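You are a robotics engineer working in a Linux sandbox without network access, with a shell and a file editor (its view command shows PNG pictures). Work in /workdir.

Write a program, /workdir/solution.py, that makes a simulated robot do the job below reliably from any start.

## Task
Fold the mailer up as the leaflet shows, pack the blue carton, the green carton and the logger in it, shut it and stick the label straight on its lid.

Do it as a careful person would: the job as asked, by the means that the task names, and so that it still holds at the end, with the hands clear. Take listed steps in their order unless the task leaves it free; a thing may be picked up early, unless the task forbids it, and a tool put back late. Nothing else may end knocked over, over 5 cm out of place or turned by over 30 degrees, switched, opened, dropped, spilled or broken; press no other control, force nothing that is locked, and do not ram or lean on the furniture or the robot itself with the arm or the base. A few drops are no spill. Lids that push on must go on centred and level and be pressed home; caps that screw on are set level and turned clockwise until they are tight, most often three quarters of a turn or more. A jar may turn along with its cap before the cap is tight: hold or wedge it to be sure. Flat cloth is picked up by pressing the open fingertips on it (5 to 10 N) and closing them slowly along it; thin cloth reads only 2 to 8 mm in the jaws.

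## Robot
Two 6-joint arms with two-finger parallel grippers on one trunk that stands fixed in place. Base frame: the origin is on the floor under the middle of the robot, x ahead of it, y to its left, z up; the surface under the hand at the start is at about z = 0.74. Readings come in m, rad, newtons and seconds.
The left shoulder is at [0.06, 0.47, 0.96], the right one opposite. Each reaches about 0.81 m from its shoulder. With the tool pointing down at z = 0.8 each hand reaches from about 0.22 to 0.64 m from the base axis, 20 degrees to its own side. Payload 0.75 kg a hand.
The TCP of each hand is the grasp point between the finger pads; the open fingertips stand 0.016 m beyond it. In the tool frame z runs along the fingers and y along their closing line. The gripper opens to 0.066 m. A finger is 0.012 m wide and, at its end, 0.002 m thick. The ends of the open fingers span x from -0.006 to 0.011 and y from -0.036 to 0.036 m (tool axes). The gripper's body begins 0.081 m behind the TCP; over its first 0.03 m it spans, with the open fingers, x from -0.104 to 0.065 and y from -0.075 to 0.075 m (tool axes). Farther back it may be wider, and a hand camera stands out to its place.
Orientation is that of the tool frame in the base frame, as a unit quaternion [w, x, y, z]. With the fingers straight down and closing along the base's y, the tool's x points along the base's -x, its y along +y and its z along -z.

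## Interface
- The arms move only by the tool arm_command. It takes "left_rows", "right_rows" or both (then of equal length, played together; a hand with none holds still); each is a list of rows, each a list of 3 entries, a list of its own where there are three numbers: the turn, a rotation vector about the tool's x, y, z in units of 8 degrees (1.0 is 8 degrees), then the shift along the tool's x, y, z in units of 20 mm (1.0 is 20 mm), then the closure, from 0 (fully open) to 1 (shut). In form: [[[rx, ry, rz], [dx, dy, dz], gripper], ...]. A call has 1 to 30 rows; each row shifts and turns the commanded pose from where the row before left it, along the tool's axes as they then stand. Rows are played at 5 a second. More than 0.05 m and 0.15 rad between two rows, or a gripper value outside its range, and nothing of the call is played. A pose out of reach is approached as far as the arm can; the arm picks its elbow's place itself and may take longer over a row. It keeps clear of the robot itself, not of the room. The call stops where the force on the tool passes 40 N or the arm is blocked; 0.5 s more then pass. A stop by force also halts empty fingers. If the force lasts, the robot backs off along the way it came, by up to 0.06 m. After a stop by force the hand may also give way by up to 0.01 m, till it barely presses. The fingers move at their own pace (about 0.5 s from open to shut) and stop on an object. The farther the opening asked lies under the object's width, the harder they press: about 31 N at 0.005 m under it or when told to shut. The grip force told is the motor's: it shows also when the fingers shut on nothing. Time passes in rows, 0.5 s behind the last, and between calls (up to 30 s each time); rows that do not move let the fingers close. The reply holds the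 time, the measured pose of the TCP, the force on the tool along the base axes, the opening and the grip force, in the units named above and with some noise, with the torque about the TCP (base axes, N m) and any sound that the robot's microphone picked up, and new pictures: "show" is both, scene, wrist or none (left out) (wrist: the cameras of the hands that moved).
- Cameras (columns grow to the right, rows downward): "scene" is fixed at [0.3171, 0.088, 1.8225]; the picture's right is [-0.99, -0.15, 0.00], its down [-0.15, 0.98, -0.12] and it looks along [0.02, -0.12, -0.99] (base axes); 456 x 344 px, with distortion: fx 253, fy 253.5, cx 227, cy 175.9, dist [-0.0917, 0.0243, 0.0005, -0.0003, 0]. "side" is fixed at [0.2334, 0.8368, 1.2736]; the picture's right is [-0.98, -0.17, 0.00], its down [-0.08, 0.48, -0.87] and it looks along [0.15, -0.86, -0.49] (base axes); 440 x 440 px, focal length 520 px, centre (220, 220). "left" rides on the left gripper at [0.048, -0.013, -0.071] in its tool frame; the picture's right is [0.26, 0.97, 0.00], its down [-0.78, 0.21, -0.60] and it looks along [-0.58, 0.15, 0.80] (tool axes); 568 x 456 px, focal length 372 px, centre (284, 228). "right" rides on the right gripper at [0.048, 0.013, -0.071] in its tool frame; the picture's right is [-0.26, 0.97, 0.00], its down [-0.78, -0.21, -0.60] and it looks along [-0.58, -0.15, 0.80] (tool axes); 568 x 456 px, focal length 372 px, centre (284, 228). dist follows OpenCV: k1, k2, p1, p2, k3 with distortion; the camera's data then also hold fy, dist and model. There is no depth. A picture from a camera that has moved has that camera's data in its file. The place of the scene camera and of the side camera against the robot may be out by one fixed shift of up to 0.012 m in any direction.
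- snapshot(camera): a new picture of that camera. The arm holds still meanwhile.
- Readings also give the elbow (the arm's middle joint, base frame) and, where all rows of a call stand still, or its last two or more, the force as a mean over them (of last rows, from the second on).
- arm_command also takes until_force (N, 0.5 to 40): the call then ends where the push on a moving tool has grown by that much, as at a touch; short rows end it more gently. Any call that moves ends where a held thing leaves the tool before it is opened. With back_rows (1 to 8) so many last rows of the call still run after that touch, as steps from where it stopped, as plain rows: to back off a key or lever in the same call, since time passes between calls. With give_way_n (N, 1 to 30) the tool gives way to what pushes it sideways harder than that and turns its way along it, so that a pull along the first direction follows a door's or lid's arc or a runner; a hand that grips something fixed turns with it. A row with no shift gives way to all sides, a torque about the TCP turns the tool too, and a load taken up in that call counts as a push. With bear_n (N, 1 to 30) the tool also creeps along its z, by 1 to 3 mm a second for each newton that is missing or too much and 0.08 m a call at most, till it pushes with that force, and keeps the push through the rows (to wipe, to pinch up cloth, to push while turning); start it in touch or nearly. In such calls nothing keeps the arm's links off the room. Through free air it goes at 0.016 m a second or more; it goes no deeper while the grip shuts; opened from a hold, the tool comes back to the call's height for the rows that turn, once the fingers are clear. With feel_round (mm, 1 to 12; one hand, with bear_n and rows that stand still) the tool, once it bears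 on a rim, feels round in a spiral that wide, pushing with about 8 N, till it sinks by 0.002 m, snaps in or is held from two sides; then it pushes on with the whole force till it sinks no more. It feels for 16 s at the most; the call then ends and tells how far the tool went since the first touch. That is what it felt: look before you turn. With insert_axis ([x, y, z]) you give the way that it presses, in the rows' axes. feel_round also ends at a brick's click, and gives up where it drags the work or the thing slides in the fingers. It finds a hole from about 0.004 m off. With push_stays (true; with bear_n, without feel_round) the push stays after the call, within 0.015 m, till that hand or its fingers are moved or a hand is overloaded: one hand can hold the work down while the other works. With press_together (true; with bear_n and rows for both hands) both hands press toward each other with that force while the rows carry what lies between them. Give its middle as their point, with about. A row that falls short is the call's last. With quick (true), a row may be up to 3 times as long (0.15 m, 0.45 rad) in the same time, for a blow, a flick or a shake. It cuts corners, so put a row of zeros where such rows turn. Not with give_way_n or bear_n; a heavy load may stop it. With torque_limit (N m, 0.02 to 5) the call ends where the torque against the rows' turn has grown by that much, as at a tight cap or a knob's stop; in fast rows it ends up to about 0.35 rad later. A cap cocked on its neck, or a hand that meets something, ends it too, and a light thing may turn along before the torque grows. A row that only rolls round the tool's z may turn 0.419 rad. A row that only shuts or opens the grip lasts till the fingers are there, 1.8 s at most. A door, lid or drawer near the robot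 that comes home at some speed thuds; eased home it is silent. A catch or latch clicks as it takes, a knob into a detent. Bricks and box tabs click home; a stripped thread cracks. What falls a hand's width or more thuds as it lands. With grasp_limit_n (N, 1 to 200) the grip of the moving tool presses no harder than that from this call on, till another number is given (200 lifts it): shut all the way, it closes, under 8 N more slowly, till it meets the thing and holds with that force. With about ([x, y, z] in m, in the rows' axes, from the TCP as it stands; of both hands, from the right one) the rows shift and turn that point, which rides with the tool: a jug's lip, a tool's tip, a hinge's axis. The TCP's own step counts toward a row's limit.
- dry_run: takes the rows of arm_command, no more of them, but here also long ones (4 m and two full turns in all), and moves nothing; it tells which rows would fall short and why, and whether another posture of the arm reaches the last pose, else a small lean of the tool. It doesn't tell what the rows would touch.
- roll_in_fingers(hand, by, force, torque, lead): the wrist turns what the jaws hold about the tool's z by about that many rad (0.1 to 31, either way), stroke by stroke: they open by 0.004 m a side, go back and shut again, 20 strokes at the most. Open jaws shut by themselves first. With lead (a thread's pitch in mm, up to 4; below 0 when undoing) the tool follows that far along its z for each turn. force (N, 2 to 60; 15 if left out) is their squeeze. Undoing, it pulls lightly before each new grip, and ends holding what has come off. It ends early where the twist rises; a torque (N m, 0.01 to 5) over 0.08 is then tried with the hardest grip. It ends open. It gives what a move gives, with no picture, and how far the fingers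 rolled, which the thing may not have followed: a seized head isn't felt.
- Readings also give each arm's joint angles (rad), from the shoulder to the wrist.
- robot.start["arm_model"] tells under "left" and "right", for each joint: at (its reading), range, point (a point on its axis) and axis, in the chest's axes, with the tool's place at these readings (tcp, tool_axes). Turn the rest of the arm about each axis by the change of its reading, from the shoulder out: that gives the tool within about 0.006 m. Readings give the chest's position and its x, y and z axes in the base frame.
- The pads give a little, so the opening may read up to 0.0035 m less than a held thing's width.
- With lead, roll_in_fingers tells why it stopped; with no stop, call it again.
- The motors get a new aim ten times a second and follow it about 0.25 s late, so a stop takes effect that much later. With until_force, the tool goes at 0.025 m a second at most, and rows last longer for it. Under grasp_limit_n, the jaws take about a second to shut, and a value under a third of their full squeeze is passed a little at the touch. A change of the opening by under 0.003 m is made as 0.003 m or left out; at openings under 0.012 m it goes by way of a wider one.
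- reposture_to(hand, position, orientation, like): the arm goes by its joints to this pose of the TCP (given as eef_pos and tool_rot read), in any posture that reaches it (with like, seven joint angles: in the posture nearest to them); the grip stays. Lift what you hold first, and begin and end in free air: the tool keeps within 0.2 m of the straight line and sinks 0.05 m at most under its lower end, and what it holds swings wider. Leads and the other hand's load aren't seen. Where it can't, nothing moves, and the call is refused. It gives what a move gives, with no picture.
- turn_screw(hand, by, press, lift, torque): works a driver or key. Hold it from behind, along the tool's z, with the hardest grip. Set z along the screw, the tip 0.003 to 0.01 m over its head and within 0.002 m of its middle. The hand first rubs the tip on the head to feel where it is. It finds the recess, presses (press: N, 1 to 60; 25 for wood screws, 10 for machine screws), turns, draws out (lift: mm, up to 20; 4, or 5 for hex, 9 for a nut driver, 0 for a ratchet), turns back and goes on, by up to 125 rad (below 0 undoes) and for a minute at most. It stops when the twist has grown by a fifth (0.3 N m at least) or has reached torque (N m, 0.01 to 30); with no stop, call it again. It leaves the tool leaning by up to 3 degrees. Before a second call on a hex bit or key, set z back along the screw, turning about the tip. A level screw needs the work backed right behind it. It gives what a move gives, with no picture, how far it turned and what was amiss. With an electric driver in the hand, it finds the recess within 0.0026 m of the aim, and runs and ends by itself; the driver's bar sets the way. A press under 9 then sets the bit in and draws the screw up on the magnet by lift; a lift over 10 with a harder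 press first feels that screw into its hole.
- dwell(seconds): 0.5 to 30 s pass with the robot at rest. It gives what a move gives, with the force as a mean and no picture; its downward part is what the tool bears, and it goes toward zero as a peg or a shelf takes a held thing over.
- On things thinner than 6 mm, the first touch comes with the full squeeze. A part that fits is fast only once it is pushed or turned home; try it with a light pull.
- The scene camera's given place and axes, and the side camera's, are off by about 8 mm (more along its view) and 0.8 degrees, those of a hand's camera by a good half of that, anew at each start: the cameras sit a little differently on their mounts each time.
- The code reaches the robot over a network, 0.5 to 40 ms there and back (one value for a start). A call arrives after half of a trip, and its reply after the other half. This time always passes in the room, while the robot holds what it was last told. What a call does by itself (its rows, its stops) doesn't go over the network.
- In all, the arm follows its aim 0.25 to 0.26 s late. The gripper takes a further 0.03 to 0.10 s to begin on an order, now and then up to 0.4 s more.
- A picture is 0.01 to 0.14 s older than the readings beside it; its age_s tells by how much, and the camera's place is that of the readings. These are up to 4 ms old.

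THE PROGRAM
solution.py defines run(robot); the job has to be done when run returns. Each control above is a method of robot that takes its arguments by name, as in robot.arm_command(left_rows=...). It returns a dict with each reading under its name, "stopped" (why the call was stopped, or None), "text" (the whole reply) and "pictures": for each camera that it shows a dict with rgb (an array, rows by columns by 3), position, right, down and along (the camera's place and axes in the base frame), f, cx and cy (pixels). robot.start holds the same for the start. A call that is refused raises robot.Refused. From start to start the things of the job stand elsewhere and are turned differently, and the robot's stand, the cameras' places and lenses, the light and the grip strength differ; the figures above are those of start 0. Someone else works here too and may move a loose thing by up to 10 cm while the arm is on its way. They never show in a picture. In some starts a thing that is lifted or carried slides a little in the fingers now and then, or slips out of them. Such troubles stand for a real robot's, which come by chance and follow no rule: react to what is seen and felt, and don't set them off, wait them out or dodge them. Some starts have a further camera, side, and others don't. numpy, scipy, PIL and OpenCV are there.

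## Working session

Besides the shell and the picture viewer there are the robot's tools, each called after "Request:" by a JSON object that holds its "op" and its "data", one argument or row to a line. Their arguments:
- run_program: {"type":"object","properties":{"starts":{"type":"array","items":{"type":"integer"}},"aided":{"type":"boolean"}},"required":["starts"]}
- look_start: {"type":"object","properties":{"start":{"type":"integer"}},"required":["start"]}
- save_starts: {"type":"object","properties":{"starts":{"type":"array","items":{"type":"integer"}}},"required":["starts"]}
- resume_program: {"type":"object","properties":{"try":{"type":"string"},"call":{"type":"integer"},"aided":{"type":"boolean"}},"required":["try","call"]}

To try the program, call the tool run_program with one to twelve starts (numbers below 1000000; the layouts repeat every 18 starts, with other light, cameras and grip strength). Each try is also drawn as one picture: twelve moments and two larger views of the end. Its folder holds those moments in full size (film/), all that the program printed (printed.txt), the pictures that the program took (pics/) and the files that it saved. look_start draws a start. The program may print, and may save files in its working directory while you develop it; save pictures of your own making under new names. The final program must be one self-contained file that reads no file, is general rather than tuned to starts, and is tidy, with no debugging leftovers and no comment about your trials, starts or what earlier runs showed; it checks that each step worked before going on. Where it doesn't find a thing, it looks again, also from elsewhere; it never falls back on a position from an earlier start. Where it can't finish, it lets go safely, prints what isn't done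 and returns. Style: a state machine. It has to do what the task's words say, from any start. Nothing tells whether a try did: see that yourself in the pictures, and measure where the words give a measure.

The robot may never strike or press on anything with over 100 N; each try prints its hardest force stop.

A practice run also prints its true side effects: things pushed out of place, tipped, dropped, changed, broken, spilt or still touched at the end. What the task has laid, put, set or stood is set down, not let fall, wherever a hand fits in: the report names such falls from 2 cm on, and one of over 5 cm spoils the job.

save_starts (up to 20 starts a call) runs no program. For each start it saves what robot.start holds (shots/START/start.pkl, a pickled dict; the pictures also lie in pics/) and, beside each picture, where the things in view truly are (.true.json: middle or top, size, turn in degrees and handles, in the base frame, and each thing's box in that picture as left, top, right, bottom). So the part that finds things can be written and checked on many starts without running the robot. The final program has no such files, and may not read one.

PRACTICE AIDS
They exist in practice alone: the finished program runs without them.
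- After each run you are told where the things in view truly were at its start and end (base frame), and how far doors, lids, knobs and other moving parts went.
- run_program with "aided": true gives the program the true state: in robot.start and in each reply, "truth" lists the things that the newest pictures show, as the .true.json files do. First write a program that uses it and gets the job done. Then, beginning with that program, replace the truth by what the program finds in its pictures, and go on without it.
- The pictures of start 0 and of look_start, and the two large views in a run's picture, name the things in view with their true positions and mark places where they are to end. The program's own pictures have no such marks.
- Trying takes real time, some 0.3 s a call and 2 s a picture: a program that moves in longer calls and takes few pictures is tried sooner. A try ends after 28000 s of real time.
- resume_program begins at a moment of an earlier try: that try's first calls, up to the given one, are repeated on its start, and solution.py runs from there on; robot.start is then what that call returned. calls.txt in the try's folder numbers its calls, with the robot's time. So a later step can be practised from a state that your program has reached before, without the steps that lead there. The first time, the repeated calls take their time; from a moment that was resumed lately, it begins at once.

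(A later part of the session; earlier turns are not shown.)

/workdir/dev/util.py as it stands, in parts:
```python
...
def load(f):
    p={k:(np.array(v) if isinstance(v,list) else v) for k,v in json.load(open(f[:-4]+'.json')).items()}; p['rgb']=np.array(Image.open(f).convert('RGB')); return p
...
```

```bash
cd /workdir && cat dev/exp0.py dev/exp1.py dev/e15.py dev/devjob.py mkx.sh ck.sh
```

```text
def PARK(h): return (np.array([0.27,SIDE[h]*0.36,1.02]),DOWN,OPEN)
def view_pose(arm,target,dist,lean,pitch,roll):
    s=SIDE[arm.hand]; R=rot(X,-s*lean)@rot(Y,pitch)@DOWN@rot(Z,-s*roll)
    look=R@arm.mount[0]@unit([0,-0.2,1])
    return target-look*dist-R@arm.mount[1],R,OPEN
def survey(b):
    b.move({h:[(b.arms[h].pose()[0]*[1,1,0]+[0,0,1.02],None,None),PARK(h)] for h in HANDS})
    pics=[b.look(n) for n in b.fixed]
    place,share=find_flat_blank(pics[0]); print('coarse',place*[1000,1000,1],share)
    for h in HANDS:
        s=SIDE[h]; M=rot(Z,place[2]); c=np.array([*place[:2],TABLE])
        for u,v,dist,lean,pitch,roll in ((60,90,0.30,0,0,0),(30,110,0.24,10,20,35),(70,60,0.27,35,-10,-30),(40,60,0.25,45,25,0),(20,100,0.22,20,10,-60)):
            t=c+M@mm(u,s*v,0)
            for k in range(10):
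                W=view_pose(b.arms[h],t+[0,s*0.02*k,0],dist,lean,pitch,roll); q,miss=b.arms[h].solve(W[0],W[1],b.arms[h].q)
                if miss<1e-3 and q[2]>0.7: break
            b.move({h:[W]}); pics.append(b.look(h))
        b.move({h:[PARK(h)]})
    t=time.time(); place=calibrate(b,pics,place); print('place',place*[1000,1000,1],time.time()-t)
    for h in HANDS: print(h,np.degrees(b.arms[h].offset),b.arms[h].mount[1]*1000)
    return place,pics

class Ex:
    def __init__(s,b,place): s.b=b; s.place=np.array(place)
    @property
    def M(s): return rot(Z,s.place[2])
    def P(s,u,v,z): return np.array([*s.place[:2],TABLE])+s.M@mm(u,v,z)
    def W(s,pt,R,finger=0,w=0.):
        R=s.M@R; return s.P(*pt[:3])-R@[0.0023,finger*(w/2+0.001),0.016],R,w,(s.M@np.array(pt[3:],float) if len(pt)>3 else NO_PUSH)
    def tip(s,h,finger=0):
        a=s.b.arms[h]; p,R=a.pose(); return 1000*s.M.T@(p+R@[0.0023,finger*(a.width/2+0.001),0.016]-s.P(0,0,0))
    def go(s,h,pts,R,finger=0,w=0.,say=False,**kw):
        ok=s.b.move({h:[s.W(p,R,finger,w) for p in pts]},**kw)
        if say: print('  ',s.b.robot.n,h[0],np.array(pts[-1],float),'->',s.tip(h,finger),'F',s.b.arms[h].force,s.b.arms[h].width,s.b.reply[h+'_gripper_force'])
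        return ok
    def tcp(s,h):
        return 1000*s.M.T@(s.b.arms[h].pose()[0]-s.P(0,0,0))
    def shift(s,h,d,w=None,R=None,say=True,**kw):
        a=s.b.arms[h]; ok=s.b.move({h:[(a.aimed()[0]+s.M@mm(*d),None if R is None else s.M@R,w)]},**kw)
        if say: print('  ',s.b.robot.n,h[0],'by',d,'tips',s.tip(h,-1),s.tip(h,1),'F',a.force,a.width,s.b.reply[h+'_gripper_force'])
        return ok
    def see(s,*cams,tag=''):
        pics=[s.b.look(c) for c in cams]; report(s.b.robot,tag); return pics
    def sync(s):
        m=s.b.robot.truth['mailer']; s.place=np.array([*m['centre'][:2],m['yaw']+90.])
def dr(a): return np.cos(np.radians(a)),np.sin(np.radians(a))
def now(b,n): return b.robot.truth['mailer '+n]['now']
def dr(a): return np.cos(np.radians(a)),np.sin(np.radians(a))
def now(b,n): return b.robot.truth['mailer '+n]['now']
class E2:
    def __init__(s,b,place): s.b=b; s.place=np.array(place,float)
    def W(s,hand,tip,tilt,opening=0.0,finger=0,place=None):
        place=s.place if place is None else place
        S=np.diag([1.0,SIDE[hand],1.0]); M=rot(Z,place[2])
        R=M@S@rot(Y,-(tilt[3] if len(tilt)>3 else 0))@rot(X,-tilt[0])@rot(Y,-tilt[1])@DOWN@rot(Z,tilt[2])@S
        return np.array([*place[:2],TABLE])+M@S@mm(*tip[:3])-R@[0.0023,SIDE[hand]*finger*(opening/2+0.001),TIP],R,opening,(M@S@np.array(tip[3:],float) if len(tip)>3 else NO_PUSH)
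    def tip(s,h,finger=0):
        a=s.b.arms[h]; p,R=a.pose(); return 1000*(rot(Z,s.place[2]).T@(p+R@[0.0023,SIDE[h]*finger*(a.width/2+0.001),TIP]-[*s.place[:2],TABLE]))*[1,SIDE[h],1]
    def go(s,h,pts,tilt,w=0.,finger=0,say=True,**kw):
        if not isinstance(tilt,list): tilt=[tilt]*len(pts)
        ok=s.b.move({h:[s.W(h,p,t,w,finger) for p,t in zip(pts,tilt)]},**kw)
        if say: print('  ',s.b.robot.n,h[0],np.array(pts[-1],float),'->',s.tip(h,finger),'F',s.b.arms[h].force,s.b.arms[h].width)
        return ok
    def see(s,*cams,tag=''):
        pics=[s.b.look(c) for c in cams]; report(s.b.robot,tag); return pics
    def sync(s):
        s.see('scene'); m=s.b.robot.truth['mailer']; s.place=np.array([*m['centre'][:2],m['yaw']+90.])
    def hold(s,h,u,v,tilt,f=15,w=0.,z=100):
        s.go(h,[(u,v,z),(u,v,12)],tilt,w,say=False); s.go(h,[(u,v,1),(u,v,1,0,0,-f)],tilt,w,step=0.004,touching=True)
    def up(s,*hands,z=0.1):
        s.b.move({h:[(s.b.arms[h].aimed()[0],None,None),(s.b.arms[h].aimed()[0]+[0,0,z],None,None)] for h in hands},touching=True)
    def slide(s,goal,f=6):
        def W(h,z,f,t):
            pl=s.place+(goal-s.place)*t; p,_,w,F=s.W(h,(50,80,z,0,0,-f),(0,0,0),place=pl); R=s.W(h,(0,0,0),(20,10,0),place=goal)[1]
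            return p+[0,0,-TIP]-R[:,2]*TIP,R,w,F
        s.b.move({h:[W(h,100,0,0),W(h,12,0,0)] for h in HANDS})
        s.b.move({h:[W(h,1,0,0),W(h,1,f,0)] for h in HANDS},step=0.004,touching=True)
        s.b.move({h:[W(h,1,f,t) for t in np.linspace(0.1,1,10)] for h in HANDS},step=0.006,touching=True,rest=2)
        s.place=goal; print([ (s.tip(h),s.b.arms[h].force) for h in HANDS]); s.up(*HANDS,z=0.08); s.sync()

class E3(E2):
    held=None
    def hold(s,h,u,v,tilt,f=14,w=0.,z=100):
        E2.hold(s,h,u,v,tilt,f,w,z); s.held=(h,s.W(h,(u,v,1,0,0,-f),tilt,w)); s.b.arms[h].planted=True
    def let(s,z=0.1):
        h=s.held[0]; s.held=None; s.b.arms[h].planted=False; s.up(h,z=z)
    def go(s,h,pts,tilt,w=0.,finger=0,say=True,opp=0.7,**kw):
        if not isinstance(tilt,list): tilt=[tilt]*len(pts)
        if not isinstance(w,list): w=[w]*len(pts)
        ways={h:[s.W(h,p,t,ww,finger) for p,t,ww in zip(pts,tilt,w)]}
        if s.held and s.held[0]!=h:
            o,H=s.held
            if any(W[3][:2].any() for W in ways[h]) or s.b.arms[o].push[:2].any():
                ways[o]=[(*H[:3],H[3]-opp*W[3]*[1,1,0]) for W in ways[h]]
        ok=s.b.move(ways,**kw)
        if say: print('  ',s.b.robot.n,h[0],np.array(pts[-1],float),'->',s.tip(h,finger),'F',s.b.arms[h].force,'w%.1f'%(s.b.arms[h].width*1000),*(('| H',s.tip(OTHER[h]),s.b.arms[OTHER[h]].force) if s.held else ()))
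        if not ok: print('CUT')
        return ok
    def turn(s,*cams,tag=''): return s.see(*cams,tag=tag)

def tline(e,h,pts,tilts,w=0.,finger=0,cams=None,**kw):
    for p,t in zip(pts,tilts if isinstance(tilts,list) else [tilts]*len(pts)):
        e.go(h,[p],t,w,finger,touching=True,**kw); e.see(*(cams or [h]))

def pry(e,h,edge,out,top,f=10,down=18,bias=0.3,fine=False):
    """edge (u,v) own side; out: 'front' or 'side'"""
    b=e.b; a=b.arms[h]; L0=2.4
    d=np.array([-1,0] if out=='front' else [0,1]); g=1 if out=='front' else -1
    u,v=np.array(edge)+d*(3-67)
    def W(L,z,F,w,cmd):
        p,R,_,P=e.W(h,(u,v,z,0,0,-F),(0,L,90) if out=='front' else (L,0,0),w,g); return p,R,cmd,P
    def moment(): return np.array(b.reply[h+'_moment'])@np.cross(rot(Z,e.place[2])@[d[0],d[1]*SIDE[h],0],Z)
    def say(t): print('  ',b.robot.n,t,'in',e.tip(h,g),'out',e.tip(h,-g),'F',a.force,'M%.2f'%moment(),'w%.1f'%(a.width*1000),b.reply[h+'_gripper_force'])
    L=L0+bias
    b.move({h:[W(L,70,0,OPEN,OPEN),W(L,12,0,OPEN,OPEN)]})
    b.move({h:[W(L,2,0,OPEN,OPEN),W(L,2,down,OPEN,OPEN)]},step=0.003,touching=True); say('down'); a.planted=True
    for k in range(5):
        if moment()<0.1: break
        L-=0.3; b.move({h:[W(L,2,down,OPEN,OPEN)]},touching=True); say(L)
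    b.move({h:[W(L,2,down,OPEN-0.003,0.054)]},touching=True,rest=3,grasp_limit_n=f); say('shut')
    w=a.width; a.planted=False
    for A in ([(1,2),(3,4),(6,8),(12,16),(top/2,top)] if fine else [(1,2,4,7,top/2,top)]):
        b.move({h:[W(L-t,2,down,w-0.007*(1-dr(t)[0]),0.048) for t in A]},touching=True,turn=0.04); say(A); e.see(h)
    p,R=a.aimed(); b.move({h:[(p,R,0.048,a.push/2),(p,R,OPEN,a.push/2)]},touching=True,rest=1)
    b.move({h:[(p,R,OPEN),(p+0.07*Z,R,OPEN)]},touching=True); e.see(h); e.sync()

def slide(s,goal,f=11,mu=0.35,spot=(50,80),tilt=(20,10,0)):
    def P(h,t): return s.W(h,(*spot,1),(0,0,0),place=s.place+(goal-s.place)*t)[0]-Z*TIP
    def W(h,z,f,t,drag=0):
        R=s.W(h,(0,0,0),tilt,place=goal)[1]
        return P(h,t)+Z*(z-1)/1000-R[:,2]*TIP,R,0.0,-f*Z+drag*f*unit(P(h,t+0.01)-P(h,t))
    s.b.move({h:[W(h,100,0,0),W(h,12,0,0)] for h in HANDS})
    s.b.move({h:[W(h,1,0,0),W(h,1,f,0)] for h in HANDS},step=0.004,touching=True)
    s.b.move({h:[W(h,1,f,t,mu) for t in np.linspace(0.1,1,10)] for h in HANDS},step=0.006,touching=True,rest=2)
    s.place=goal; print([ (s.tip(h),s.b.arms[h].force) for h in HANDS]); s.up(*HANDS,z=0.08); s.sync()
E3.slide=slide
def travel(e,ways,z=1.0):
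    """joint space at height"""
    b=e.b; out={}
    for h,W in ways.items():
        a=b.arms[h]; p0,R0=a.aimed(); 
        q0=a.solve(p0*[1,1,0]+Z*max(z,p0[2]),R0,a.aim+a.offset)[0]
        best=None
        for roll in (-2,-0.7,0.7,2):
            q1,miss=a.solve(W[0]*[1,1,0]+Z*max(z,W[0][2]),W[1],np.r_[SIDE[h]*0+a.at[0]*0+q0[0],0.0,1.2,0,1.0,roll])
            if miss<1e-3 and q1[4]>0.05 and (best is None or np.abs(q1[3:]).sum()<np.abs(best[3:]).sum()): best=q1
        if best is None: raise Trouble('no posture')
        out[h]=[(*a.chain(q0+(best-q0)*t)[:2],W[2]) for t in np.linspace(0,1,9)]+[W]
    return b.move(out,step=0.04,turn=0.14)
E3.travel=travel
def run(robot):
    b,place=load_ck(robot); e=E3(b,place); e.sync()
    e.slide(np.array([0.345,0.03,10.]))
    e.travel({'right':e.W('right',(15,90,150),(15,25,90))})
    pry(e,'left',(163,130),'side',22,f=9)
    e.hold('right',15,35,(15,25,90),14); e.sync(); save_ck(b,e.place)
    h='left'; r=115; w=OPEN; g=1; T=(55,0,0)
    e.go(h,[(54+r,150,70),(54+r,142,10)],T,w,g,say=False)
    e.go(h,[(54+r,140,0),(54+r,140,-1,0,0,-3)],T,w,g,step=0.002,touching=True); z0=e.tip(h,g)[2]
    e.go(h,[(54+r,140,z0+1),(54+r,105,z0+2)],T,w,g,step=0.006,touching=True); e.see(h)
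    def arc(a,v=105): c,s=dr(a); return (54+r*c,v,1.4+r*s)
    for a in (10,20,40,60,78):
        e.go(h,[arc(a)],(55,0,0,0.45*a),w,g,touching=True,step=0.012); e.see(h,'scene')
    e.see('side')
    e.go(h,[arc(a) for a in (60,45,32)]+[arc(32,170)],[(55,0,0,0.45*a) for a in (60,45,32,32)],w,g); e.let(); e.see('side'); e.sync(); save_ck(b,e.place)
    e.travel({'left':e.W('left',(-10,197,100),(25,0,90),OPEN),'right':e.W('right',(150,190,120),(50,0,0))})
    e.hold('left',-10,197,(25,0,90),20,OPEN); e.sync()
    h='right'; a0=now(b,'back wall')
    def arc(a,v=112,n=8,r=118): c,s=dr(a); return (54+r*c+n*s,v,1.4+r*s-n*c)
    e.go(h,[arc(a0,150,25),arc(a0,112,25)],(50,0,0)); e.see('side')
    for a,L in ((50,50),(70,50),(90,50),(110,45),(130,40),(150,35),(165,30),(175,30)):
        e.go(h,[arc(a-10),arc(a)],(L,0,0),touching=True,step=0.012); e.see('side','scene')
    e.go(h,[arc(a) for a in (160,140,120,100,80,70)]+[arc(70,170)],[(L,0,0) for L in (30,35,45,50,50,50,50)]); e.let(); e.see('side'); e.sync(); save_ck(b,e.place)
import pickle, time
np.set_printoptions(linewidth=200,suppress=True,precision=1)
class Spy:
    """dev: records truth and pictures"""
    def __init__(s,robot): s.rb=robot; s.start=robot.start; s.Refused=robot.Refused; s.n=0; s.truth={}; s.fresh=set(); s.note(robot.start)
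    def note(s,r):
        for t in r.get('truth') or []: s.truth[t['name']]=t; s.fresh.add(t['name'])
        if 'text' in r:
            for l in r['text'].split('\n'):
                if ': [' not in l and not l.startswith(('time_s','left_gr','right_gr','left_hand','taken')) and l.strip() and 'picture' not in l and 'stops so far' not in l: print('   >',s.n,l[:200])
        return r
    def __getattr__(s,k):
        f=getattr(s.rb,k)
        def g(**kw):
            s.n+=1; return s.note(f(**kw))
        return g
def short(n): return n.replace('mailer ','').replace('right ','R').replace('left ','L').replace(' wall','').replace('wall ','').replace('lid wing','wing').replace('front ear','fear').replace('back ear','bear').replace(' flap','')
def report(spy,tag=''):
    m=spy.truth.get('mailer')
    if m: print(f'[{spy.n}]',tag,' '.join(f"{short(k)}={v['now']:.0f}" for k,v in sorted(spy.truth.items()) if 'now' in v and k in spy.fresh and abs(v['now'])>0.5),'|',m['centre'],m['yaw']+90,'tilt',m['tilt'])
    spy.fresh=set()
BASE_CALL=0; CKPT=None
def save_ck(b,state,tag=''):
    n=b.robot.n
    pickle.dump(dict(n=n,arms={h:a.__dict__ for h,a in b.arms.items()},fixed=b.fixed,state=state,truth=b.robot.truth),open(f'ck_{n}.pkl','wb')); print('CK',n,tag)
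def load_ck(robot):
    import base64,zlib
    d=pickle.loads(zlib.decompress(base64.b64decode(CKPT))); spy=Spy(robot); spy.n=d['n']; spy.truth=d['truth']
    b=Body.__new__(Body); b.robot=spy; b.fixed=d['fixed']; b.reply=robot.start; b.arms={}
    for h,v in d['arms'].items(): a=Arm.__new__(Arm); a.planted=False; a.__dict__.update(v); b.arms[h]=a
    return b,d['state']
#!/bin/sh
cd /workdir/dev; cat p1_base.py p2_arm.py p3_see.py devjob.py exp0.py exp1.py "$@" > ../solution.py
#!/bin/sh
# ck.sh runs/xxx N : embed checkpoint in solution.py
python3 -c "
import base64,zlib,sys
open('/workdir/solution.py','a').write('\nCKPT=%r\n'%base64.b64encode(zlib.compress(open('/workdir/$1/ck_$2.pkl','rb').read())).decode())"
```

```bash
cd /workdir && cat dev/p3_see.py dev/chk.py dev/t17.py; ls runs shots/17 shots/17/pics; cat shots/17/pics/*scene*.true.json | head -c 6000
```

```text
# ---------------------------------------------------------------- seeing

def camera_pose(picture):
    return np.column_stack([picture['right'], picture['down'], picture['along']]), np.array(picture['position'], float)


def project(picture, pose, points):
    """Pixels of points, for a camera whose axes and place are given in the points' frame."""
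    local = (points - pose[1]) @ pose[0]
    depth = np.maximum(local[..., 2], 0.01)
    x, y = local[..., 0] / depth, local[..., 1] / depth
    if 'dist' in picture:
        k1, k2, p1, p2, k3 = picture['dist']
        r = np.minimum(x * x + y * y, 2.0)
        x, y = x * k + 2 * p1 * x * y + p2 * (r + 2 * x * x), y * k + p1 * (r + 2 * y * y) + 2 * p2 * x * y
    return np.stack([picture['f'] * x + picture['cx'], picture.get('fy', picture['f']) * y + picture['cy']], -1) - 0.5


def sample(image, pixels, outside=None):
    shape = pixels.shape[:-1]
    grid = pixels.reshape(-1, shape[-1], 2).astype(np.float32)
    border = dict(borderMode=cv2.BORDER_REPLICATE) if outside is None else dict(borderValue=outside)
    return cv2.remap(image, grid[..., 0], grid[..., 1], cv2.INTER_LINEAR, **border).reshape(*shape, *image.shape[2:])


def prepare(picture):
    """Add the smoothed colours and the masks of the card and of the table top."""
    smooth = cv2.GaussianBlur(picture['rgb'].astype(np.float32), (0, 0), 0.8)
    r, g, b = cv2.split(smooth)
    greenish = (g - r) / (g + r + 8)
    card = (greenish > 0.14) & (b > 0.5 * g) & (b < 1.15 * g)
    table = (g > 70) & (g > 0.93 * r) & (greenish < 0.14) & (b < 0.85 * g)
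    return dict(picture, smooth=smooth, red=r, card=card.astype(np.float32), table=table.astype(np.float32))


def seen_from(place, pose):
    """A camera's pose in the frame of a thing that lies on the table at place = (x, y, yaw)."""
    R = rot(Z, place[2])
    return R.T @ pose[0], R.T @ (pose[1] - [place[0], place[1], TABLE])


def nudged(pose, shift, degrees):
    return from_rotvec(np.radians(degrees)) @ pose[0], pose[1] + shift


def silhouette(picture, pose, angles, names):
    """Outline points of the named panels that should show against the background, with pixels and normals."""
    poses = panel_poses(angles)
    height, width = picture['red'].shape
    mask = np.zeros((height, width), np.uint8)
    for name, (R, t) in poses.items():
        outline = BLANK[name][3] @ R.T + t
        if ((outline - pose[1]) @ pose[0][:, 2]).min() > 0.012:
            cv2.fillPoly(mask, [np.round(project(picture, pose, outline) * 8).astype(np.int32)], 1, shift=3)
    found, pixels, normals = [], [], []
    for name in names:
        R, t = poses[name]
        flat, direction = SAMPLES[name]
        points = flat @ R.T + t
        pixel = project(picture, pose, points)
        along, outward, upward = (project(picture, pose, points + 1e-4 * d @ R.T) - pixel
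                                  for d in (direction, np.cross(direction, Z), Z))
        normal = along[:, ::-1] * [-1, 1] / (np.linalg.norm(along, axis=1, keepdims=True) + 1e-12)
        normal *= np.sign((normal * outward).sum(1, keepdims=True))
        flat = flat + Z * CARD / 2 * np.sign((normal * upward).sum(1, keepdims=True))
        pixel = project(picture, pose, flat @ R.T + t)
        keep = (pixel > 3).all(1) & (pixel < [width - 4, height - 4]).all(1)
        keep &= (points - pose[1]) @ pose[0][:, 2] > 0.03
        keep &= sample(mask, pixel[:, None] + normal[:, None] * np.array([[2.5], [5], [9]])).max(1) == 0
        found.append((name, flat[keep]))
        pixels.append(pixel[keep])
        normals.append(normal[keep])
    return found, np.vstack(pixels), np.vstack(normals)


def find_edges(picture, pixels, normals, reach):
    """Distance along each normal to the step from card to table, and whether there is one."""
    offsets = np.arange(-reach - 8, reach + 8.1, 0.5)
    lines = pixels[:, None] + normals[:, None] * offsets[:, None]
    red, card, table = (sample(picture[key], lines) for key in ('red', 'card', 'table'))
    k = np.arange(16, len(offsets) - 16)
    rise = (red[:, k + 2] - red[:, k - 2]) / (red[:, k + 2] + red[:, k - 2] + 200)
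    inside = np.maximum.reduce([card[:, k - 6], card[:, k - 11], card[:, k - 16]]) > 0.5
    score = rise * (inside & (table[:, k + 6] > 0.5) & (rise > 0.03)) * (1 - 0.5 * (offsets[k] / (reach + 1)) ** 2)
    i, j = np.arange(len(pixels)), np.clip(score.argmax(1), 1, len(k) - 2)
    a, b, c = rise[i, j - 1], rise[i, j], rise[i, j + 1]
    return offsets[k][j] + 0.5 * np.clip(0.5 * (a - c) / np.minimum(a - 2 * b + c, -1e-6), -1, 1), score[i, j] > 0


def fit_outline(pictures, model, size, reaches, names=tuple(BLANK), extra=None, x=None):
    """Fit the mailer's outline to the pictures.

    model(x) gives the cameras' poses in the mailer's frame and the crease angles; x is in units of its
    own expected spread. Returns x, its covariance and the number of matching edge points in each picture.
    """
    x = np.zeros(size) if x is None else x
    for reach in reaches:
        poses, angles = model(x)
        matches = []
        for picture, pose in zip(pictures, poses):
            found, pixels, normals = silhouette(picture, pose, angles, names)
            shift, good = find_edges(picture, pixels, normals, reach) if len(pixels) else (np.zeros(0), np.zeros(0, bool))
            matches.append((found, (pixels + normals * shift[:, None])[good], normals[good], good))

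        def misfit(x):
            poses, angles = model(x)
            panels = panel_poses(angles)
            out = []
            for picture, pose, (found, targets, normals, good) in zip(pictures, poses, matches):
                points = np.vstack([flat @ panels[name][0].T + panels[name][1] for name, flat in found])[good]
                out.append(((project(picture, pose, points) - targets) * normals).sum(1))
            return np.concatenate(out + ([extra(x)] if extra else []))

        r = misfit(x)
        J = np.stack([(misfit(x + 1e-3 * e) - r) / 1e-3 for e in np.eye(size)], 1)
        step = np.zeros(size)
        for scale in (reach, reach / 2, reach / 3, reach / 4):
            weight = 1 / (1 + ((r + J @ step) / scale) ** 2) ** 2 / max(2.0, reach / 2) ** 2
            H = J.T @ (J * weight[:, None]) + np.eye(size)
            step = -np.linalg.solve(H, J.T @ (weight * r) + x)
        x = x + step
    parts = np.split(np.abs(r + J @ step) < 1.5, np.cumsum([len(match[1]) for match in matches]))
    return x, np.linalg.inv(H), [int(part.sum()) for part in parts[:len(pictures)]]


def find_flat_blank(picture):
    """Place of the flat blank in a picture from above, and the share of it that shows."""
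    step = 0.004
    xs, ys = np.arange(-0.1, 0.8, step), np.arange(-0.55, 0.55, step)
    pixels = project(picture, picture['pose'], np.stack(np.meshgrid(xs, ys, [TABLE + CARD], indexing='ij'), -1)[:, :, 0])
    evidence = sample(picture['card'] - picture['table'], pixels, 0)
    best = (-np.inf, None, 0)
    for yaw in range(-60, 61, 3):
        shape = np.zeros((141, 141), np.uint8)
        for panel in BLANK.values():
            cv2.fillPoly(shape, [np.round(((panel[3] @ rot(Z, yaw).T)[:, 1::-1] / step + 70) * 8).astype(np.int32)], 1, shift=3)
        score = cv2.matchTemplate(evidence, (2.0 * shape - cv2.dilate(shape, np.ones((11, 11)))).astype(np.float32), cv2.TM_CCORR)
        i, j = np.unravel_index(score.argmax(), score.shape)
        if score[i, j] > best[0]:
            best = (score[i, j], np.array([xs[i + 70], ys[j + 70], yaw]), (evidence[i:i + 141, j:j + 141][shape > 0] > 0).mean())
    return best[1], best[2]


def align_camera(picture, place):
    """Pose of an uncalibrated camera in the frame of the flat blank, and the number of edge points that match."""
    pose = seen_from(place, picture['pose'])
    found, _, normals = silhouette(picture, pose, {}, tuple(BLANK))
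    if len(normals) < 20:
        return pose, 0
    points = np.vstack([flat for _, flat in found])
    turns = np.stack(np.meshgrid(*[np.arange(-6, 6.1, 1.0)] * 2, np.arange(-6, 6.1, 2.0)), -1).reshape(-1, 3) @ pose[0].T
    pixels = np.array([project(picture, nudged(pose, 0, turn), points) for turn in turns])
    evidence = picture['card'] - picture['table']
    score = sum(sample(evidence, pixels - d * normals, 0) - sample(evidence, pixels + d * normals, 0) for d in (4, 9))
    pose = nudged(pose, 0, turns[score.sum(1).argmax()])
    x, _, counts = fit_outline([picture], lambda x: ([nudged(pose, x[:3] * 0.015, x[3:] * 3)], {}), 6, (20, 14, 9, 5, 3))
    return nudged(pose, x[:3] * 0.015, x[3:] * 3), counts[0]


def fingertip_outline():
    points, directions = [], []
    for s in (-1, 1):
        a, b, c, d = np.array([mm(7.5, 34, 16), mm(-2.9, 34, 16), mm(-13.5, 36.9, -14), mm(13.2, 49.6, -14)]) * [1, s, 1]
        for start, end, count in ((d, a + mm(0, s * 1.2, 0), 14), (a, b, 8), (b, c, 14)):
            points.append(start + (end - start) * np.linspace(0.12, 0.88, count)[:, None])
            directions.append(np.tile((end - start) * s, (count, 1)))
    return np.vstack(points), np.vstack(directions)


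def find_fingertips(arm, pictures):
    """The open fingers stay dark in all pictures: their outline tells how the camera sits on the hand."""
    picture = pictures[0]
    bright = np.max([p['smooth'][..., 1] for p in pictures], 0)
    R, p = arm.mount
    points, directions = fingertip_outline()

    def outline(shift):
        pixels = project(picture, (R, p + shift), points)
        along = project(picture, (R, p + shift), points + 1e-3 * directions) - pixels
        return pixels, along[:, ::-1] * [-1, 1] / np.linalg.norm(along, axis=1, keepdims=True)

    shifts = np.stack(np.meshgrid(*[np.arange(-0.0165, 0.017, 0.0015)] * 3), -1).reshape(-1, 3)
    pixels, normals = project(picture, (R, p), points - shifts[:, None]), outline(0)[1]
    level = np.log(bright + 30)
    shift = shifts[np.clip(sample(level, pixels + 4 * normals) - sample(level, pixels - 4 * normals), -0.4, 0.4).mean(1).argmax()]
    for reach in (10, 6, 3):
        pixels, normals = outline(shift)
        offsets = np.arange(-reach, reach + 0.1, 0.25)
        lines = pixels[:, None] + normals[:, None] * offsets[:, None]
        rise = sample(bright, lines + normals[:, None]) - sample(bright, lines - normals[:, None])
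        targets, normals = pixels + normals * offsets[rise.argmax(1)][:, None], normals * (rise.max(1, keepdims=True) > 10)
        shift = least_squares(lambda s: ((outline(s)[0] - targets) * normals).sum(1), shift, loss='soft_l1', x_scale=0.001).x
    return shift, lambda mount: ((project(picture, mount, points) - targets) * normals).sum(1)


def calibrate(body, pictures, place):
    """Joint offsets, camera mounts and the blank's place, from pictures of the flat blank."""
    aligned = [(picture, *align_camera(picture, place)) for picture in pictures]
    aligned = [(picture, pose) for picture, pose, count in aligned if count > 60]
    if any(sum(picture['name'] == hand for picture, _ in aligned) < 3 for hand in HANDS):
        return None
    tips = {hand: find_fingertips(body.arms[hand], [p for p in pictures if p['name'] == hand]) for hand in HANDS}
    joint_spread = np.radians([1.2, 0.6, 0.6, 2.5, 1.5, 2.0])

    def unpack(x):
        arms = {}
        for hand, part in zip(HANDS, (x[3:15], x[15:27])):
            arms[hand] = (part[:6] * joint_spread, nudged(body.arms[hand].mount, part[6:9] * 0.006, part[9:] * 0.4))
        return place + x[:3] * [0.02, 0.02, 3], arms

    def misfit(x):
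        where, arms = unpack(x)
        out = [x] + [tips[hand][1](arms[hand][1]) / 2 for hand in HANDS]
        for picture, seen in aligned:
            if picture['name'] in HANDS:
                offset, mount = arms[picture['name']]
                p, R = body.arms[picture['name']].chain(picture['q'] + offset)[:2]
                pose, spread = seen_from(where, (R @ mount[0], p + R @ mount[1])), (0.001, 0.001, 0.004)
            else:
                pose, spread = seen_from(where, picture['pose']), (0.01, 0.01, 0.02)
            turn = seen[0] @ pose[0].T
            out += [(pose[1] - turn.T @ seen[1]) / spread[0] / 1.5, (pose[1] - seen[1]) / spread[1] / 1.5, to_rotvec(turn) / spread[2]]
        return np.concatenate(out)

    x = np.zeros(27)
    x[9:12], x[21:24] = (tips[hand][0] / 0.006 for hand in HANDS)
    x = least_squares(misfit, x, max_nfev=10).x
    where, arms = unpack(least_squares(misfit, x, loss='soft_l1', max_nfev=20).x)
    for hand in HANDS:
        body.arms[hand].offset, body.arms[hand].mount = arms[hand]
    for picture, _ in aligned:
        if picture['name'] not in HANDS:
            def model(x):
                return [seen_from(where, nudged(picture['pose'], x[:3] * 0.008, x[3:] * 0.8))], {}
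            x = fit_outline([picture], model, 6, (10, 6, 4, 3, 3))[0]
            body.fixed[picture['name']] = nudged(picture['pose'], x[:3] * 0.008, x[3:] * 0.8)
    return where


def fit_mailer(pictures, place, angles, free=(), reaches=(14, 9, 5, 3, 3), names=tuple(BLANK), spread=(0.008, 0.008, 3), slack=10.0):
    """Refine the mailer's place and the free crease angles; also their spreads and the matching edge points."""
    count = len(free)

    def unpack(x):
        return place + x[:3] * spread, {**angles, **{name: angles.get(name, 0.0) + slack * d for name, d in zip(free, x[3:])}}

    def model(x):
        where, folded = unpack(x)
        return [seen_from(where, nudged(picture['pose'], part[:3] * 0.001, part[3:] * (0.25 if picture['name'] in HANDS else 0.03)))
                for picture, part in zip(pictures, x[3 + count:].reshape(-1, 6))], folded

    x, covariance, counts = fit_outline(pictures, model, 3 + count + 6 * len(pictures), reaches, names)
    return (*unpack(x), dict(zip(free, slack * np.sqrt(np.diag(covariance)[3:]))), counts)


"""dev: clearance checker. poses in the mailer frame."""
import pickle
from scipy.spatial import ConvexHull
exec(open('/workdir/dev/p1_base.py').read()+open('/workdir/dev/p2_arm.py').read())
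np.set_printoptions(linewidth=200,suppress=True,precision=1)
START=pickle.load(open('/workdir/shots/17/start.pkl','rb'))
ARMS={h:Arm(START,h) for h in HANDS}
def boxp(x0,x1,y0,y1,z0,z1): return np.array([[x,y,z] for x in(x0,x1) for y in(y0,y1) for z in(z0,z1)],float)
def parts(w):
    h=w*500; P={}
    for s in(-1,1):
        P['f%+d'%s]=np.vstack([boxp(-3,7.5,h+0.5,h+2.5,16,16),boxp(-13.5,13.2,h+3,h+16,-14,-14),boxp(-26,20,h+6,h+32,-50,-50),boxp(-30,20,h+6,h+42,-81,-81)])*[1,s,1]
    P['body']=boxp(-35,20,-75,75,-135,-81); P['d405']=boxp(-108,-35,-25,25,-135,-84); P['cam']=boxp(20,65,-28,28,-111,-71); P['wrist']=boxp(-35,35,-35,35,-230,-135)
    return {k:v/1000 for k,v in P.items()}
def surf(V,step=0.006):
    H=ConvexHull(V); out=[]
    for a,b,c in V[H.simplices]:
        n=max(2,int(max(np.linalg.norm(a-b),np.linalg.norm(a-c),np.linalg.norm(b-c))/step)+1)
        out+=[a+(b-a)*i/n+(c-a)*j/n for i in range(n+1) for j in range(n+1-i)]
    return np.array(out)
GRID={}
for n,p in BLANK.items():
    o=p[3]; g=np.stack(np.meshgrid(np.arange(o[:,0].min(),o[:,0].max(),.003),np.arange(o[:,1].min(),o[:,1].max(),.003)),-1).reshape(-1,2)
    g=[q for q in g if cv2.pointPolygonTest((o[:,:2]*1000).astype(np.float32),tuple(q*1000),False)>0]
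    g=np.vstack([np.c_[g,np.full(len(g),CARD/2)],outline_samples(o,0.0015)[0]]); GRID[n]=np.vstack([g+Z*CARD/2,g-Z*CARD/2])
def short(n): return n.replace('right ','R').replace('left ','L').replace('front ear','fear').replace('back ear','bear')
def both(**k): return {s+' '+n.replace('fear','front ear').replace('bear','back ear'):v for n,v in k.items() for s in HANDS}
def check(hand,W,angles,place=(0.365,0.02,0),other=None,lim=8,tag='',extra={}):
    p,R,w=W[:3]; M=rot(Z,place[2]); o=np.array([*place[:2],TABLE]); out=[]
    pl,Rl=M.T@(p-o),M.T@R; poses=panel_poses(angles)
    obs={n:(GRID[n]@poses[n][0].T+poses[n][1],GRID[n]) for n in BLANK}
    if other is not None:
        P=np.vstack([surf(V) for V in parts(other[2]).values()]); P=(P@other[1].T+other[0]-o)@M; obs['HAND']=(P,P)
    for n,P in extra.items(): obs[n]=(P,P)
    hulls={k:ConvexHull(V).equations for k,V in parts(w).items()}
    for n,(P,flat) in obs.items():
        L=(P-pl)@Rl; best=(1e9,)
        for k,E in hulls.items():
            d=(L@E[:,:3].T+E[:,3]).max(1); i=d.argmin()
            if d[i]<best[0]: best=(d[i],k,i)
        d,k,i=best
        if d*1000<(lim if n!='HAND' else 25): out.append(f"{short(n)}:{d*1000:.0f}[{k} z{L[i,2]*1000:.0f} @{flat[i,0]*1000:.0f},{flat[i,1]*1000:.0f}]")
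    V=np.vstack([V for k,V in parts(w).items() if k[0]!='f'])@R.T+p
    low=(V[:,2].min()-TABLE)*1000; S=np.vstack([surf(V,0.02) for V in parts(w).values()])@R.T+p
    pl=np.maximum(S[:,0]-0.19,S[:,2]-0.84).min()*1000
    a=ARMS[hand]; a.q,miss=a.solve(p,R,a.q)
    wr=a.chain(a.q)[2]; reach=np.linalg.norm(wr[4]-wr[1])
    print(tag,hand[0],'reach %.3f'%reach,'MISS %.0f'%(miss*1000) if miss>1e-3 else '','q',np.round(a.q[3:],1),'low %.0f'%low if low<90 else '','plate %.0f'%pl if pl<30 else '',' '.join(out))
def grip(hand,place,tip,tilt,opening=0.0,finger=0):
    S=np.diag([1.0,SIDE[hand],1.0]); M=rot(Z,place[2])
    R=M@S@rot(Y,-(tilt[3] if len(tilt)>3 else 0))@rot(X,-tilt[0])@rot(Y,-tilt[1])@DOWN@rot(Z,tilt[2])@S
    return np.array([*place[:2],TABLE])+M@S@mm(*tip)-R@[0.0023,SIDE[hand]*finger*(opening/2+0.001),TIP],R,opening
def dr(a): return np.cos(np.radians(a)),np.sin(np.radians(a))
exec(open('/workdir/dev/chk.py').read())
pl=(0.345,0.03,10)
H=grip('right',pl,(15,35,3),(15,25,90))
for th in (0,20,40,60,78):
    c,s=dr(th); r=115; n=-1; check('left',grip('left',pl,(54+r*c-n*s,105,1.4+r*s+n*c),(55,0,0,0.45*th),OPEN,1),{'back':th,'left wing':25},pl,H,tag=str(th))
    if th in(0,78): check('right',H,{'back':th,'lid':5},pl)
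H=grip('left',pl,(-10,175,3),(20,0,-90),OPEN)
for th,t in ((37,(50,0,0)),(60,(50,0,0)),(90,(50,0,0)),(120,(45,0,0)),(150,(35,0,0)),(170,(30,0,0))):
    c,s=dr(th); r=118; n=-8; check('right',grip('right',pl,(54+r*c-n*s,112,1.4+r*s+n*c),t),{'back':th},pl,H,tag=str(th)); check('left',H,{'back':th,'lid':5},pl)
runs:
002_start0
003_start5
004_start0
005_start17
006_start17
006_start5
006_start7
007_start17
008_start17
009_start17
010_start17
010_start4
011_start17
012_start17
013_start17
014_start17
015_start17
016_start17
017_start17
018_start17
019_start17
020_start17
021_start17
022_start17
023_start17
024_start17
025_start17
026_start17
027_start17

shots/17:
pics
start.pkl

shots/17/pics:
000_left.json
000_left.png
000_left.true.json
000_right.json
000_right.png
000_right.true.json
000_scene.json
000_scene.png
000_scene.true.json
000_side.json
000_side.png
000_side.true.json
{"time_s": 0.0, "things": [{"name": "mailer", "centre": [0.34, 0.048, 0.741], "size": [0.191, 0.108, 0.003], "yaw": -90.0, "tilt": 0, "foot_top_z": [0.74, 0.743], "box": [192, 198, 254, 232]}, {"name": "blue carton", "centre": [0.439, 0.474, 0.763], "size": [0.092, 0.044, 0.03], "yaw": -26.0, "tilt": 0, "foot_top_z": [0.748, 0.778], "box": [83, 176, 105, 197]}, {"name": "mailer inside", "top": [0.344, 0.048, 0.743], "size": [0.147, 0.081], "yaw": -90.0}, {"name": "green carton", "centre": [0.406, 0.407, 0.758], "size": [0.082, 0.04, 0.02], "yaw": -26.0, "tilt": 0, "foot_top_z": [0.748, 0.768], "box": [101, 179, 126, 205]}, {"name": "logger", "centre": [0.374, 0.342, 0.757], "size": [0.07, 0.036, 0.018], "yaw": -26.0, "tilt": 0, "foot_top_z": [0.748, 0.766], "box": [121, 189, 142, 212]}, {"name": "label", "centre": [0.359, -0.316, 0.815], "size": [0.06, 0.09, 0.0], "yaw": -83.0, "tilt": 0, "foot_top_z":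 [0.814, 0.816], "box": [331, 190, 357, 217]}, {"name": "mailer front wall", "centre": [0.258, 0.048, 0.741], "moves": "turns", "axis": [0.0, 1.0, 0.0], "pivot": [0.286, 0.048, 0.741], "now": -0.0, "shut_open": [90.0, 0.0], "box": [192, 231, 254, 250]}, {"name": "mailer right front ear", "centre": [0.26, -0.068, 0.741], "handles": [[0.264, -0.086, 0.741]], "moves": "turns", "axis": [-1.0, 0.0, 0.0], "pivot": [0.258, -0.044, 0.741], "now": -0.0, "shut_open": [90.0, 0.0], "box": [253, 233, 269, 250]}, {"name": "mailer right outer wall", "centre": [0.34, -0.075, 0.741], "moves": "turns", "axis": [-1.0, 0.0, 0.0], "pivot": [0.34, -0.047, 0.741], "now": -0.0, "shut_open": [90.0, 0.0], "box": [254, 199, 272, 233]}, {"name": "mailer right wall top", "centre": [0.34, -0.106, 0.741], "moves": "turns", "axis": [-1.0, 0.0, 0.0], "pivot": [0.34, -0.102, 0.741], "now": 0.0, "shut_open": [90.0, 0.0], "box": [271, 217, 274, 232]}, {"name": "mailer back wall", "centre": [0.421, 0.049, 0.741], "moves": "turns", "axis": [0.0, -1.0, 0.0], "pivot": [0.394, 0.049, 0.741], "now": -0.0, "shut_open": [90.0, 0.0], "box": [195, 182, 233, 199]}, {"name": "mailer right inner wall", "centre": [0.34, -0.136, 0.741], "handles": [[0.34, -0.155, 0.741]], "moves": "turns", "axis": [-1.0, 0.0, 0.0], "pivot": [0.34, -0.109, 0.741], "now": 0.0, "shut_open": [90.0, 0.0], "box": [273, 209, 291, 232]}, {"name": "mailer right back ear", "centre": [0.42, -0.067, 0.741], "handles": [[0.416, -0.086, 0.741]], "moves": "turns", "axis": [-1.0, 0.0, 0.0], "pivot": [0.422, -0.044, 0.741], "now": 0.0, "shut_open": [90.0, 0.0]}, {"name": "mailer left front ear", "centre": [0.259, 0.164, 0.741], "handles": [[0.263, 0.183, 0.741]], "moves": "turns", "axis": [1.0, 0.0, 0.0], "pivot": [0.257, 0.141, 0.741], "now": -0.0, "shut_open":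 [90.0, 0.0], "box": [177, 232, 193, 248]}, {"name": "mailer left outer wall", "centre": [0.339, 0.172, 0.741], "moves": "turns", "axis": [1.0, 0.0, 0.0], "pivot": [0.339, 0.144, 0.741], "now": -0.0, "shut_open": [90.0, 0.0], "box": [174, 198, 195, 232]}, {"name": "mailer left wall top", "centre": [0.339, 0.203, 0.741], "moves": "turns", "axis": [1.0, 0.0, 0.0], "pivot": [0.339, 0.199, 0.741], "now": 0.0, "shut_open": [90.0, 0.0], "box": [173, 199, 178, 230]}]}
```

View /workdir/start0/pics/000_side.png

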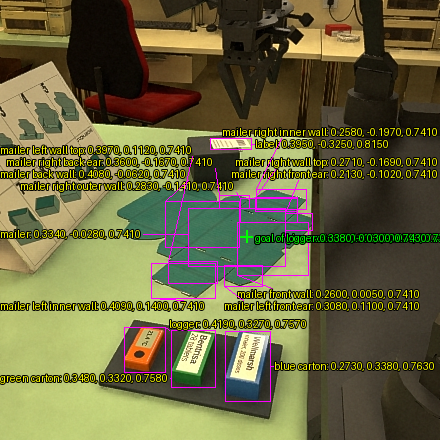

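View /workdir/start0/pics/000_scene.png

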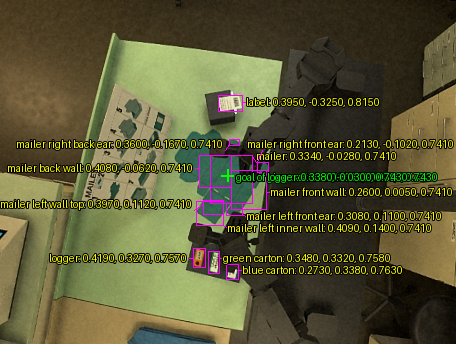

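```bash
cd /workdir && cat > dev/t19.py <<'E'
import json,glob,numpy as np
for s in range(18):
    T={}
    for f in glob.glob(f'/workdir/shots/{s}/pics/*.true.json'):
        for t in json.load(open(f))['things']: T[t['name']]=t
    def g(n):
        t=T.get(n); return '(%.3f %.3f %4.0f)'%(*t['centre'][:2],t['yaw']+(90 if n=='mailer' else 0)) if t else '(      ?        )'
    print('%2d'%s,'M',g('mailer'),'B',g('blue carton'),'G',g('green carton'),'L',g('logger'),'lab',g('label'),len(glob.glob(f'/workdir/shots/{s}/pics/*.png')))
E
python3 dev/t19.py; cat dev/mont.py; python3 dev/mont.py 6 0.7 $(for i in $(seq 0 17); do echo shots/$i/pics/000_scene.png; done)
```

```text
 0 M (0.334 -0.028  -24) B (0.273 0.338   86) G (0.348 0.332   86) L (0.419 0.327   86) lab (0.395 -0.325  -70) 4
 1 M (0.327 0.029  -38) B (0.304 0.342   98) G (0.378 0.353   98) L (0.449 0.364   98) lab (0.306 -0.380  -72) 4
 2 M (0.353 0.070   -2) B (0.359 0.452   73) G (0.431 0.429   73) L (0.499 0.408   73) lab (0.416 -0.320  -66) 4
 3 M (0.365 -0.015  -27) B (0.330 0.344   72) G (0.401 0.320   72) L (0.469 0.298   72) lab (0.451 -0.387  -75) 4
 4 M (0.324 -0.040  -36) B (0.389 0.283 -174) G (0.381 0.357 -174) L (0.373 0.429 -174) lab (0.337 -0.311 -104) 4
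 5 M (0.283 0.015    0) B (0.377 0.322  -94) G (0.303 0.328  -94) L (0.231 0.334  -94) lab (0.350 -0.379  -61) 4
 6 M (0.331 0.071    0) B (0.397 0.484   32) G (0.436 0.420   32) L (0.474 0.359   32) lab (0.390 -0.273  -80) 4
 7 M (0.339 -0.003    8) B (0.424 0.422  -21) G (0.397 0.352  -21) L (0.372 0.285  -21) lab (0.378 -0.356  -75) 4
 8 M (0.273 0.053  -31) B (0.412 0.400  -69) G (0.342 0.373  -69) L (0.275 0.347  -69) lab (0.293 -0.310  -89) 4
 9 M (0.372 0.025  -12) B (0.514 0.404 -105) G (0.442 0.423 -105) L (0.372 0.442 -105) lab (0.361 -0.253 -118) 4
10 M (0.258 0.022   15) B (0.256 0.350  116) G (0.324 0.382  116) L (0.389 0.413  116) lab (0.335 -0.298  -75) 4
11 M (0.320 -0.010  -17) B (0.381 0.427  -19) G (0.357 0.357  -19) L (0.333 0.289  -19) lab (0.404 -0.356  -81) 4
12 M (0.333 0.111    1) B (0.468 0.421  -97) G (0.394 0.430  -97) L (0.322 0.439  -97) lab (0.388 -0.255 -101) 4
13 M (0.385 0.016   34) B (0.476 0.333 -105) G (0.404 0.353 -105) L (0.334 0.372 -105) lab (0.353 -0.304  -97) 4
14 M (0.339 0.022   21) B (0.332 0.458   11) G (0.346 0.384   11) L (0.360 0.313   11) lab (0.392 -0.294 -119) 4
15 M (0.280 -0.017   16) B (0.365 0.426  -43) G (0.314 0.371  -43) L (0.265 0.319  -43) lab (0.301 -0.357  -89) 4
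16 M (0.319 -0.008  -12) B (0.329 0.358   71) G (0.400 0.334   71) L (0.468 0.311   71) lab (0.363 -0.378  -87) 4
17 M (0.340 0.048    0) B (0.439 0.474  -26) G (0.406 0.407  -26) L (0.374 0.342  -26) lab (0.359 -0.316  -83) 4
import sys,glob,os
from PIL import Image,ImageDraw
def mont(files,out='/workdir/v/a.png',cols=3,scale=1.0,flip=True):
    ims=[]
    for f in files:
        im=Image.open(f).convert('RGB')
        if flip and ('left' in os.path.basename(f) or 'right' in os.path.basename(f)): im=im.rotate(180)
        w=int(568*scale); im=im.resize((w,int(im.height*w/im.width)),Image.LANCZOS) if im.width/im.height>1.1 else im.resize((int(456*scale),int(456*scale)),Image.LANCZOS)
        ImageDraw.Draw(im).text((3,3),os.path.basename(f)[:-4],fill=(255,255,0)); ims.append(im)
    w=max(i.width for i in ims);h=max(i.height for i in ims)
    W=Image.new('RGB',(w*cols,h*((len(ims)+cols-1)//cols)))
    for k,im in enumerate(ims): W.paste(im,((k%cols)*w,(k//cols)*h))
    W.save(out)
if __name__=='__main__':
    a=sys.argv[1:]; cols=int(a[0]); sc=float(a[1]); mont(a[2:],cols=cols,scale=sc)
```

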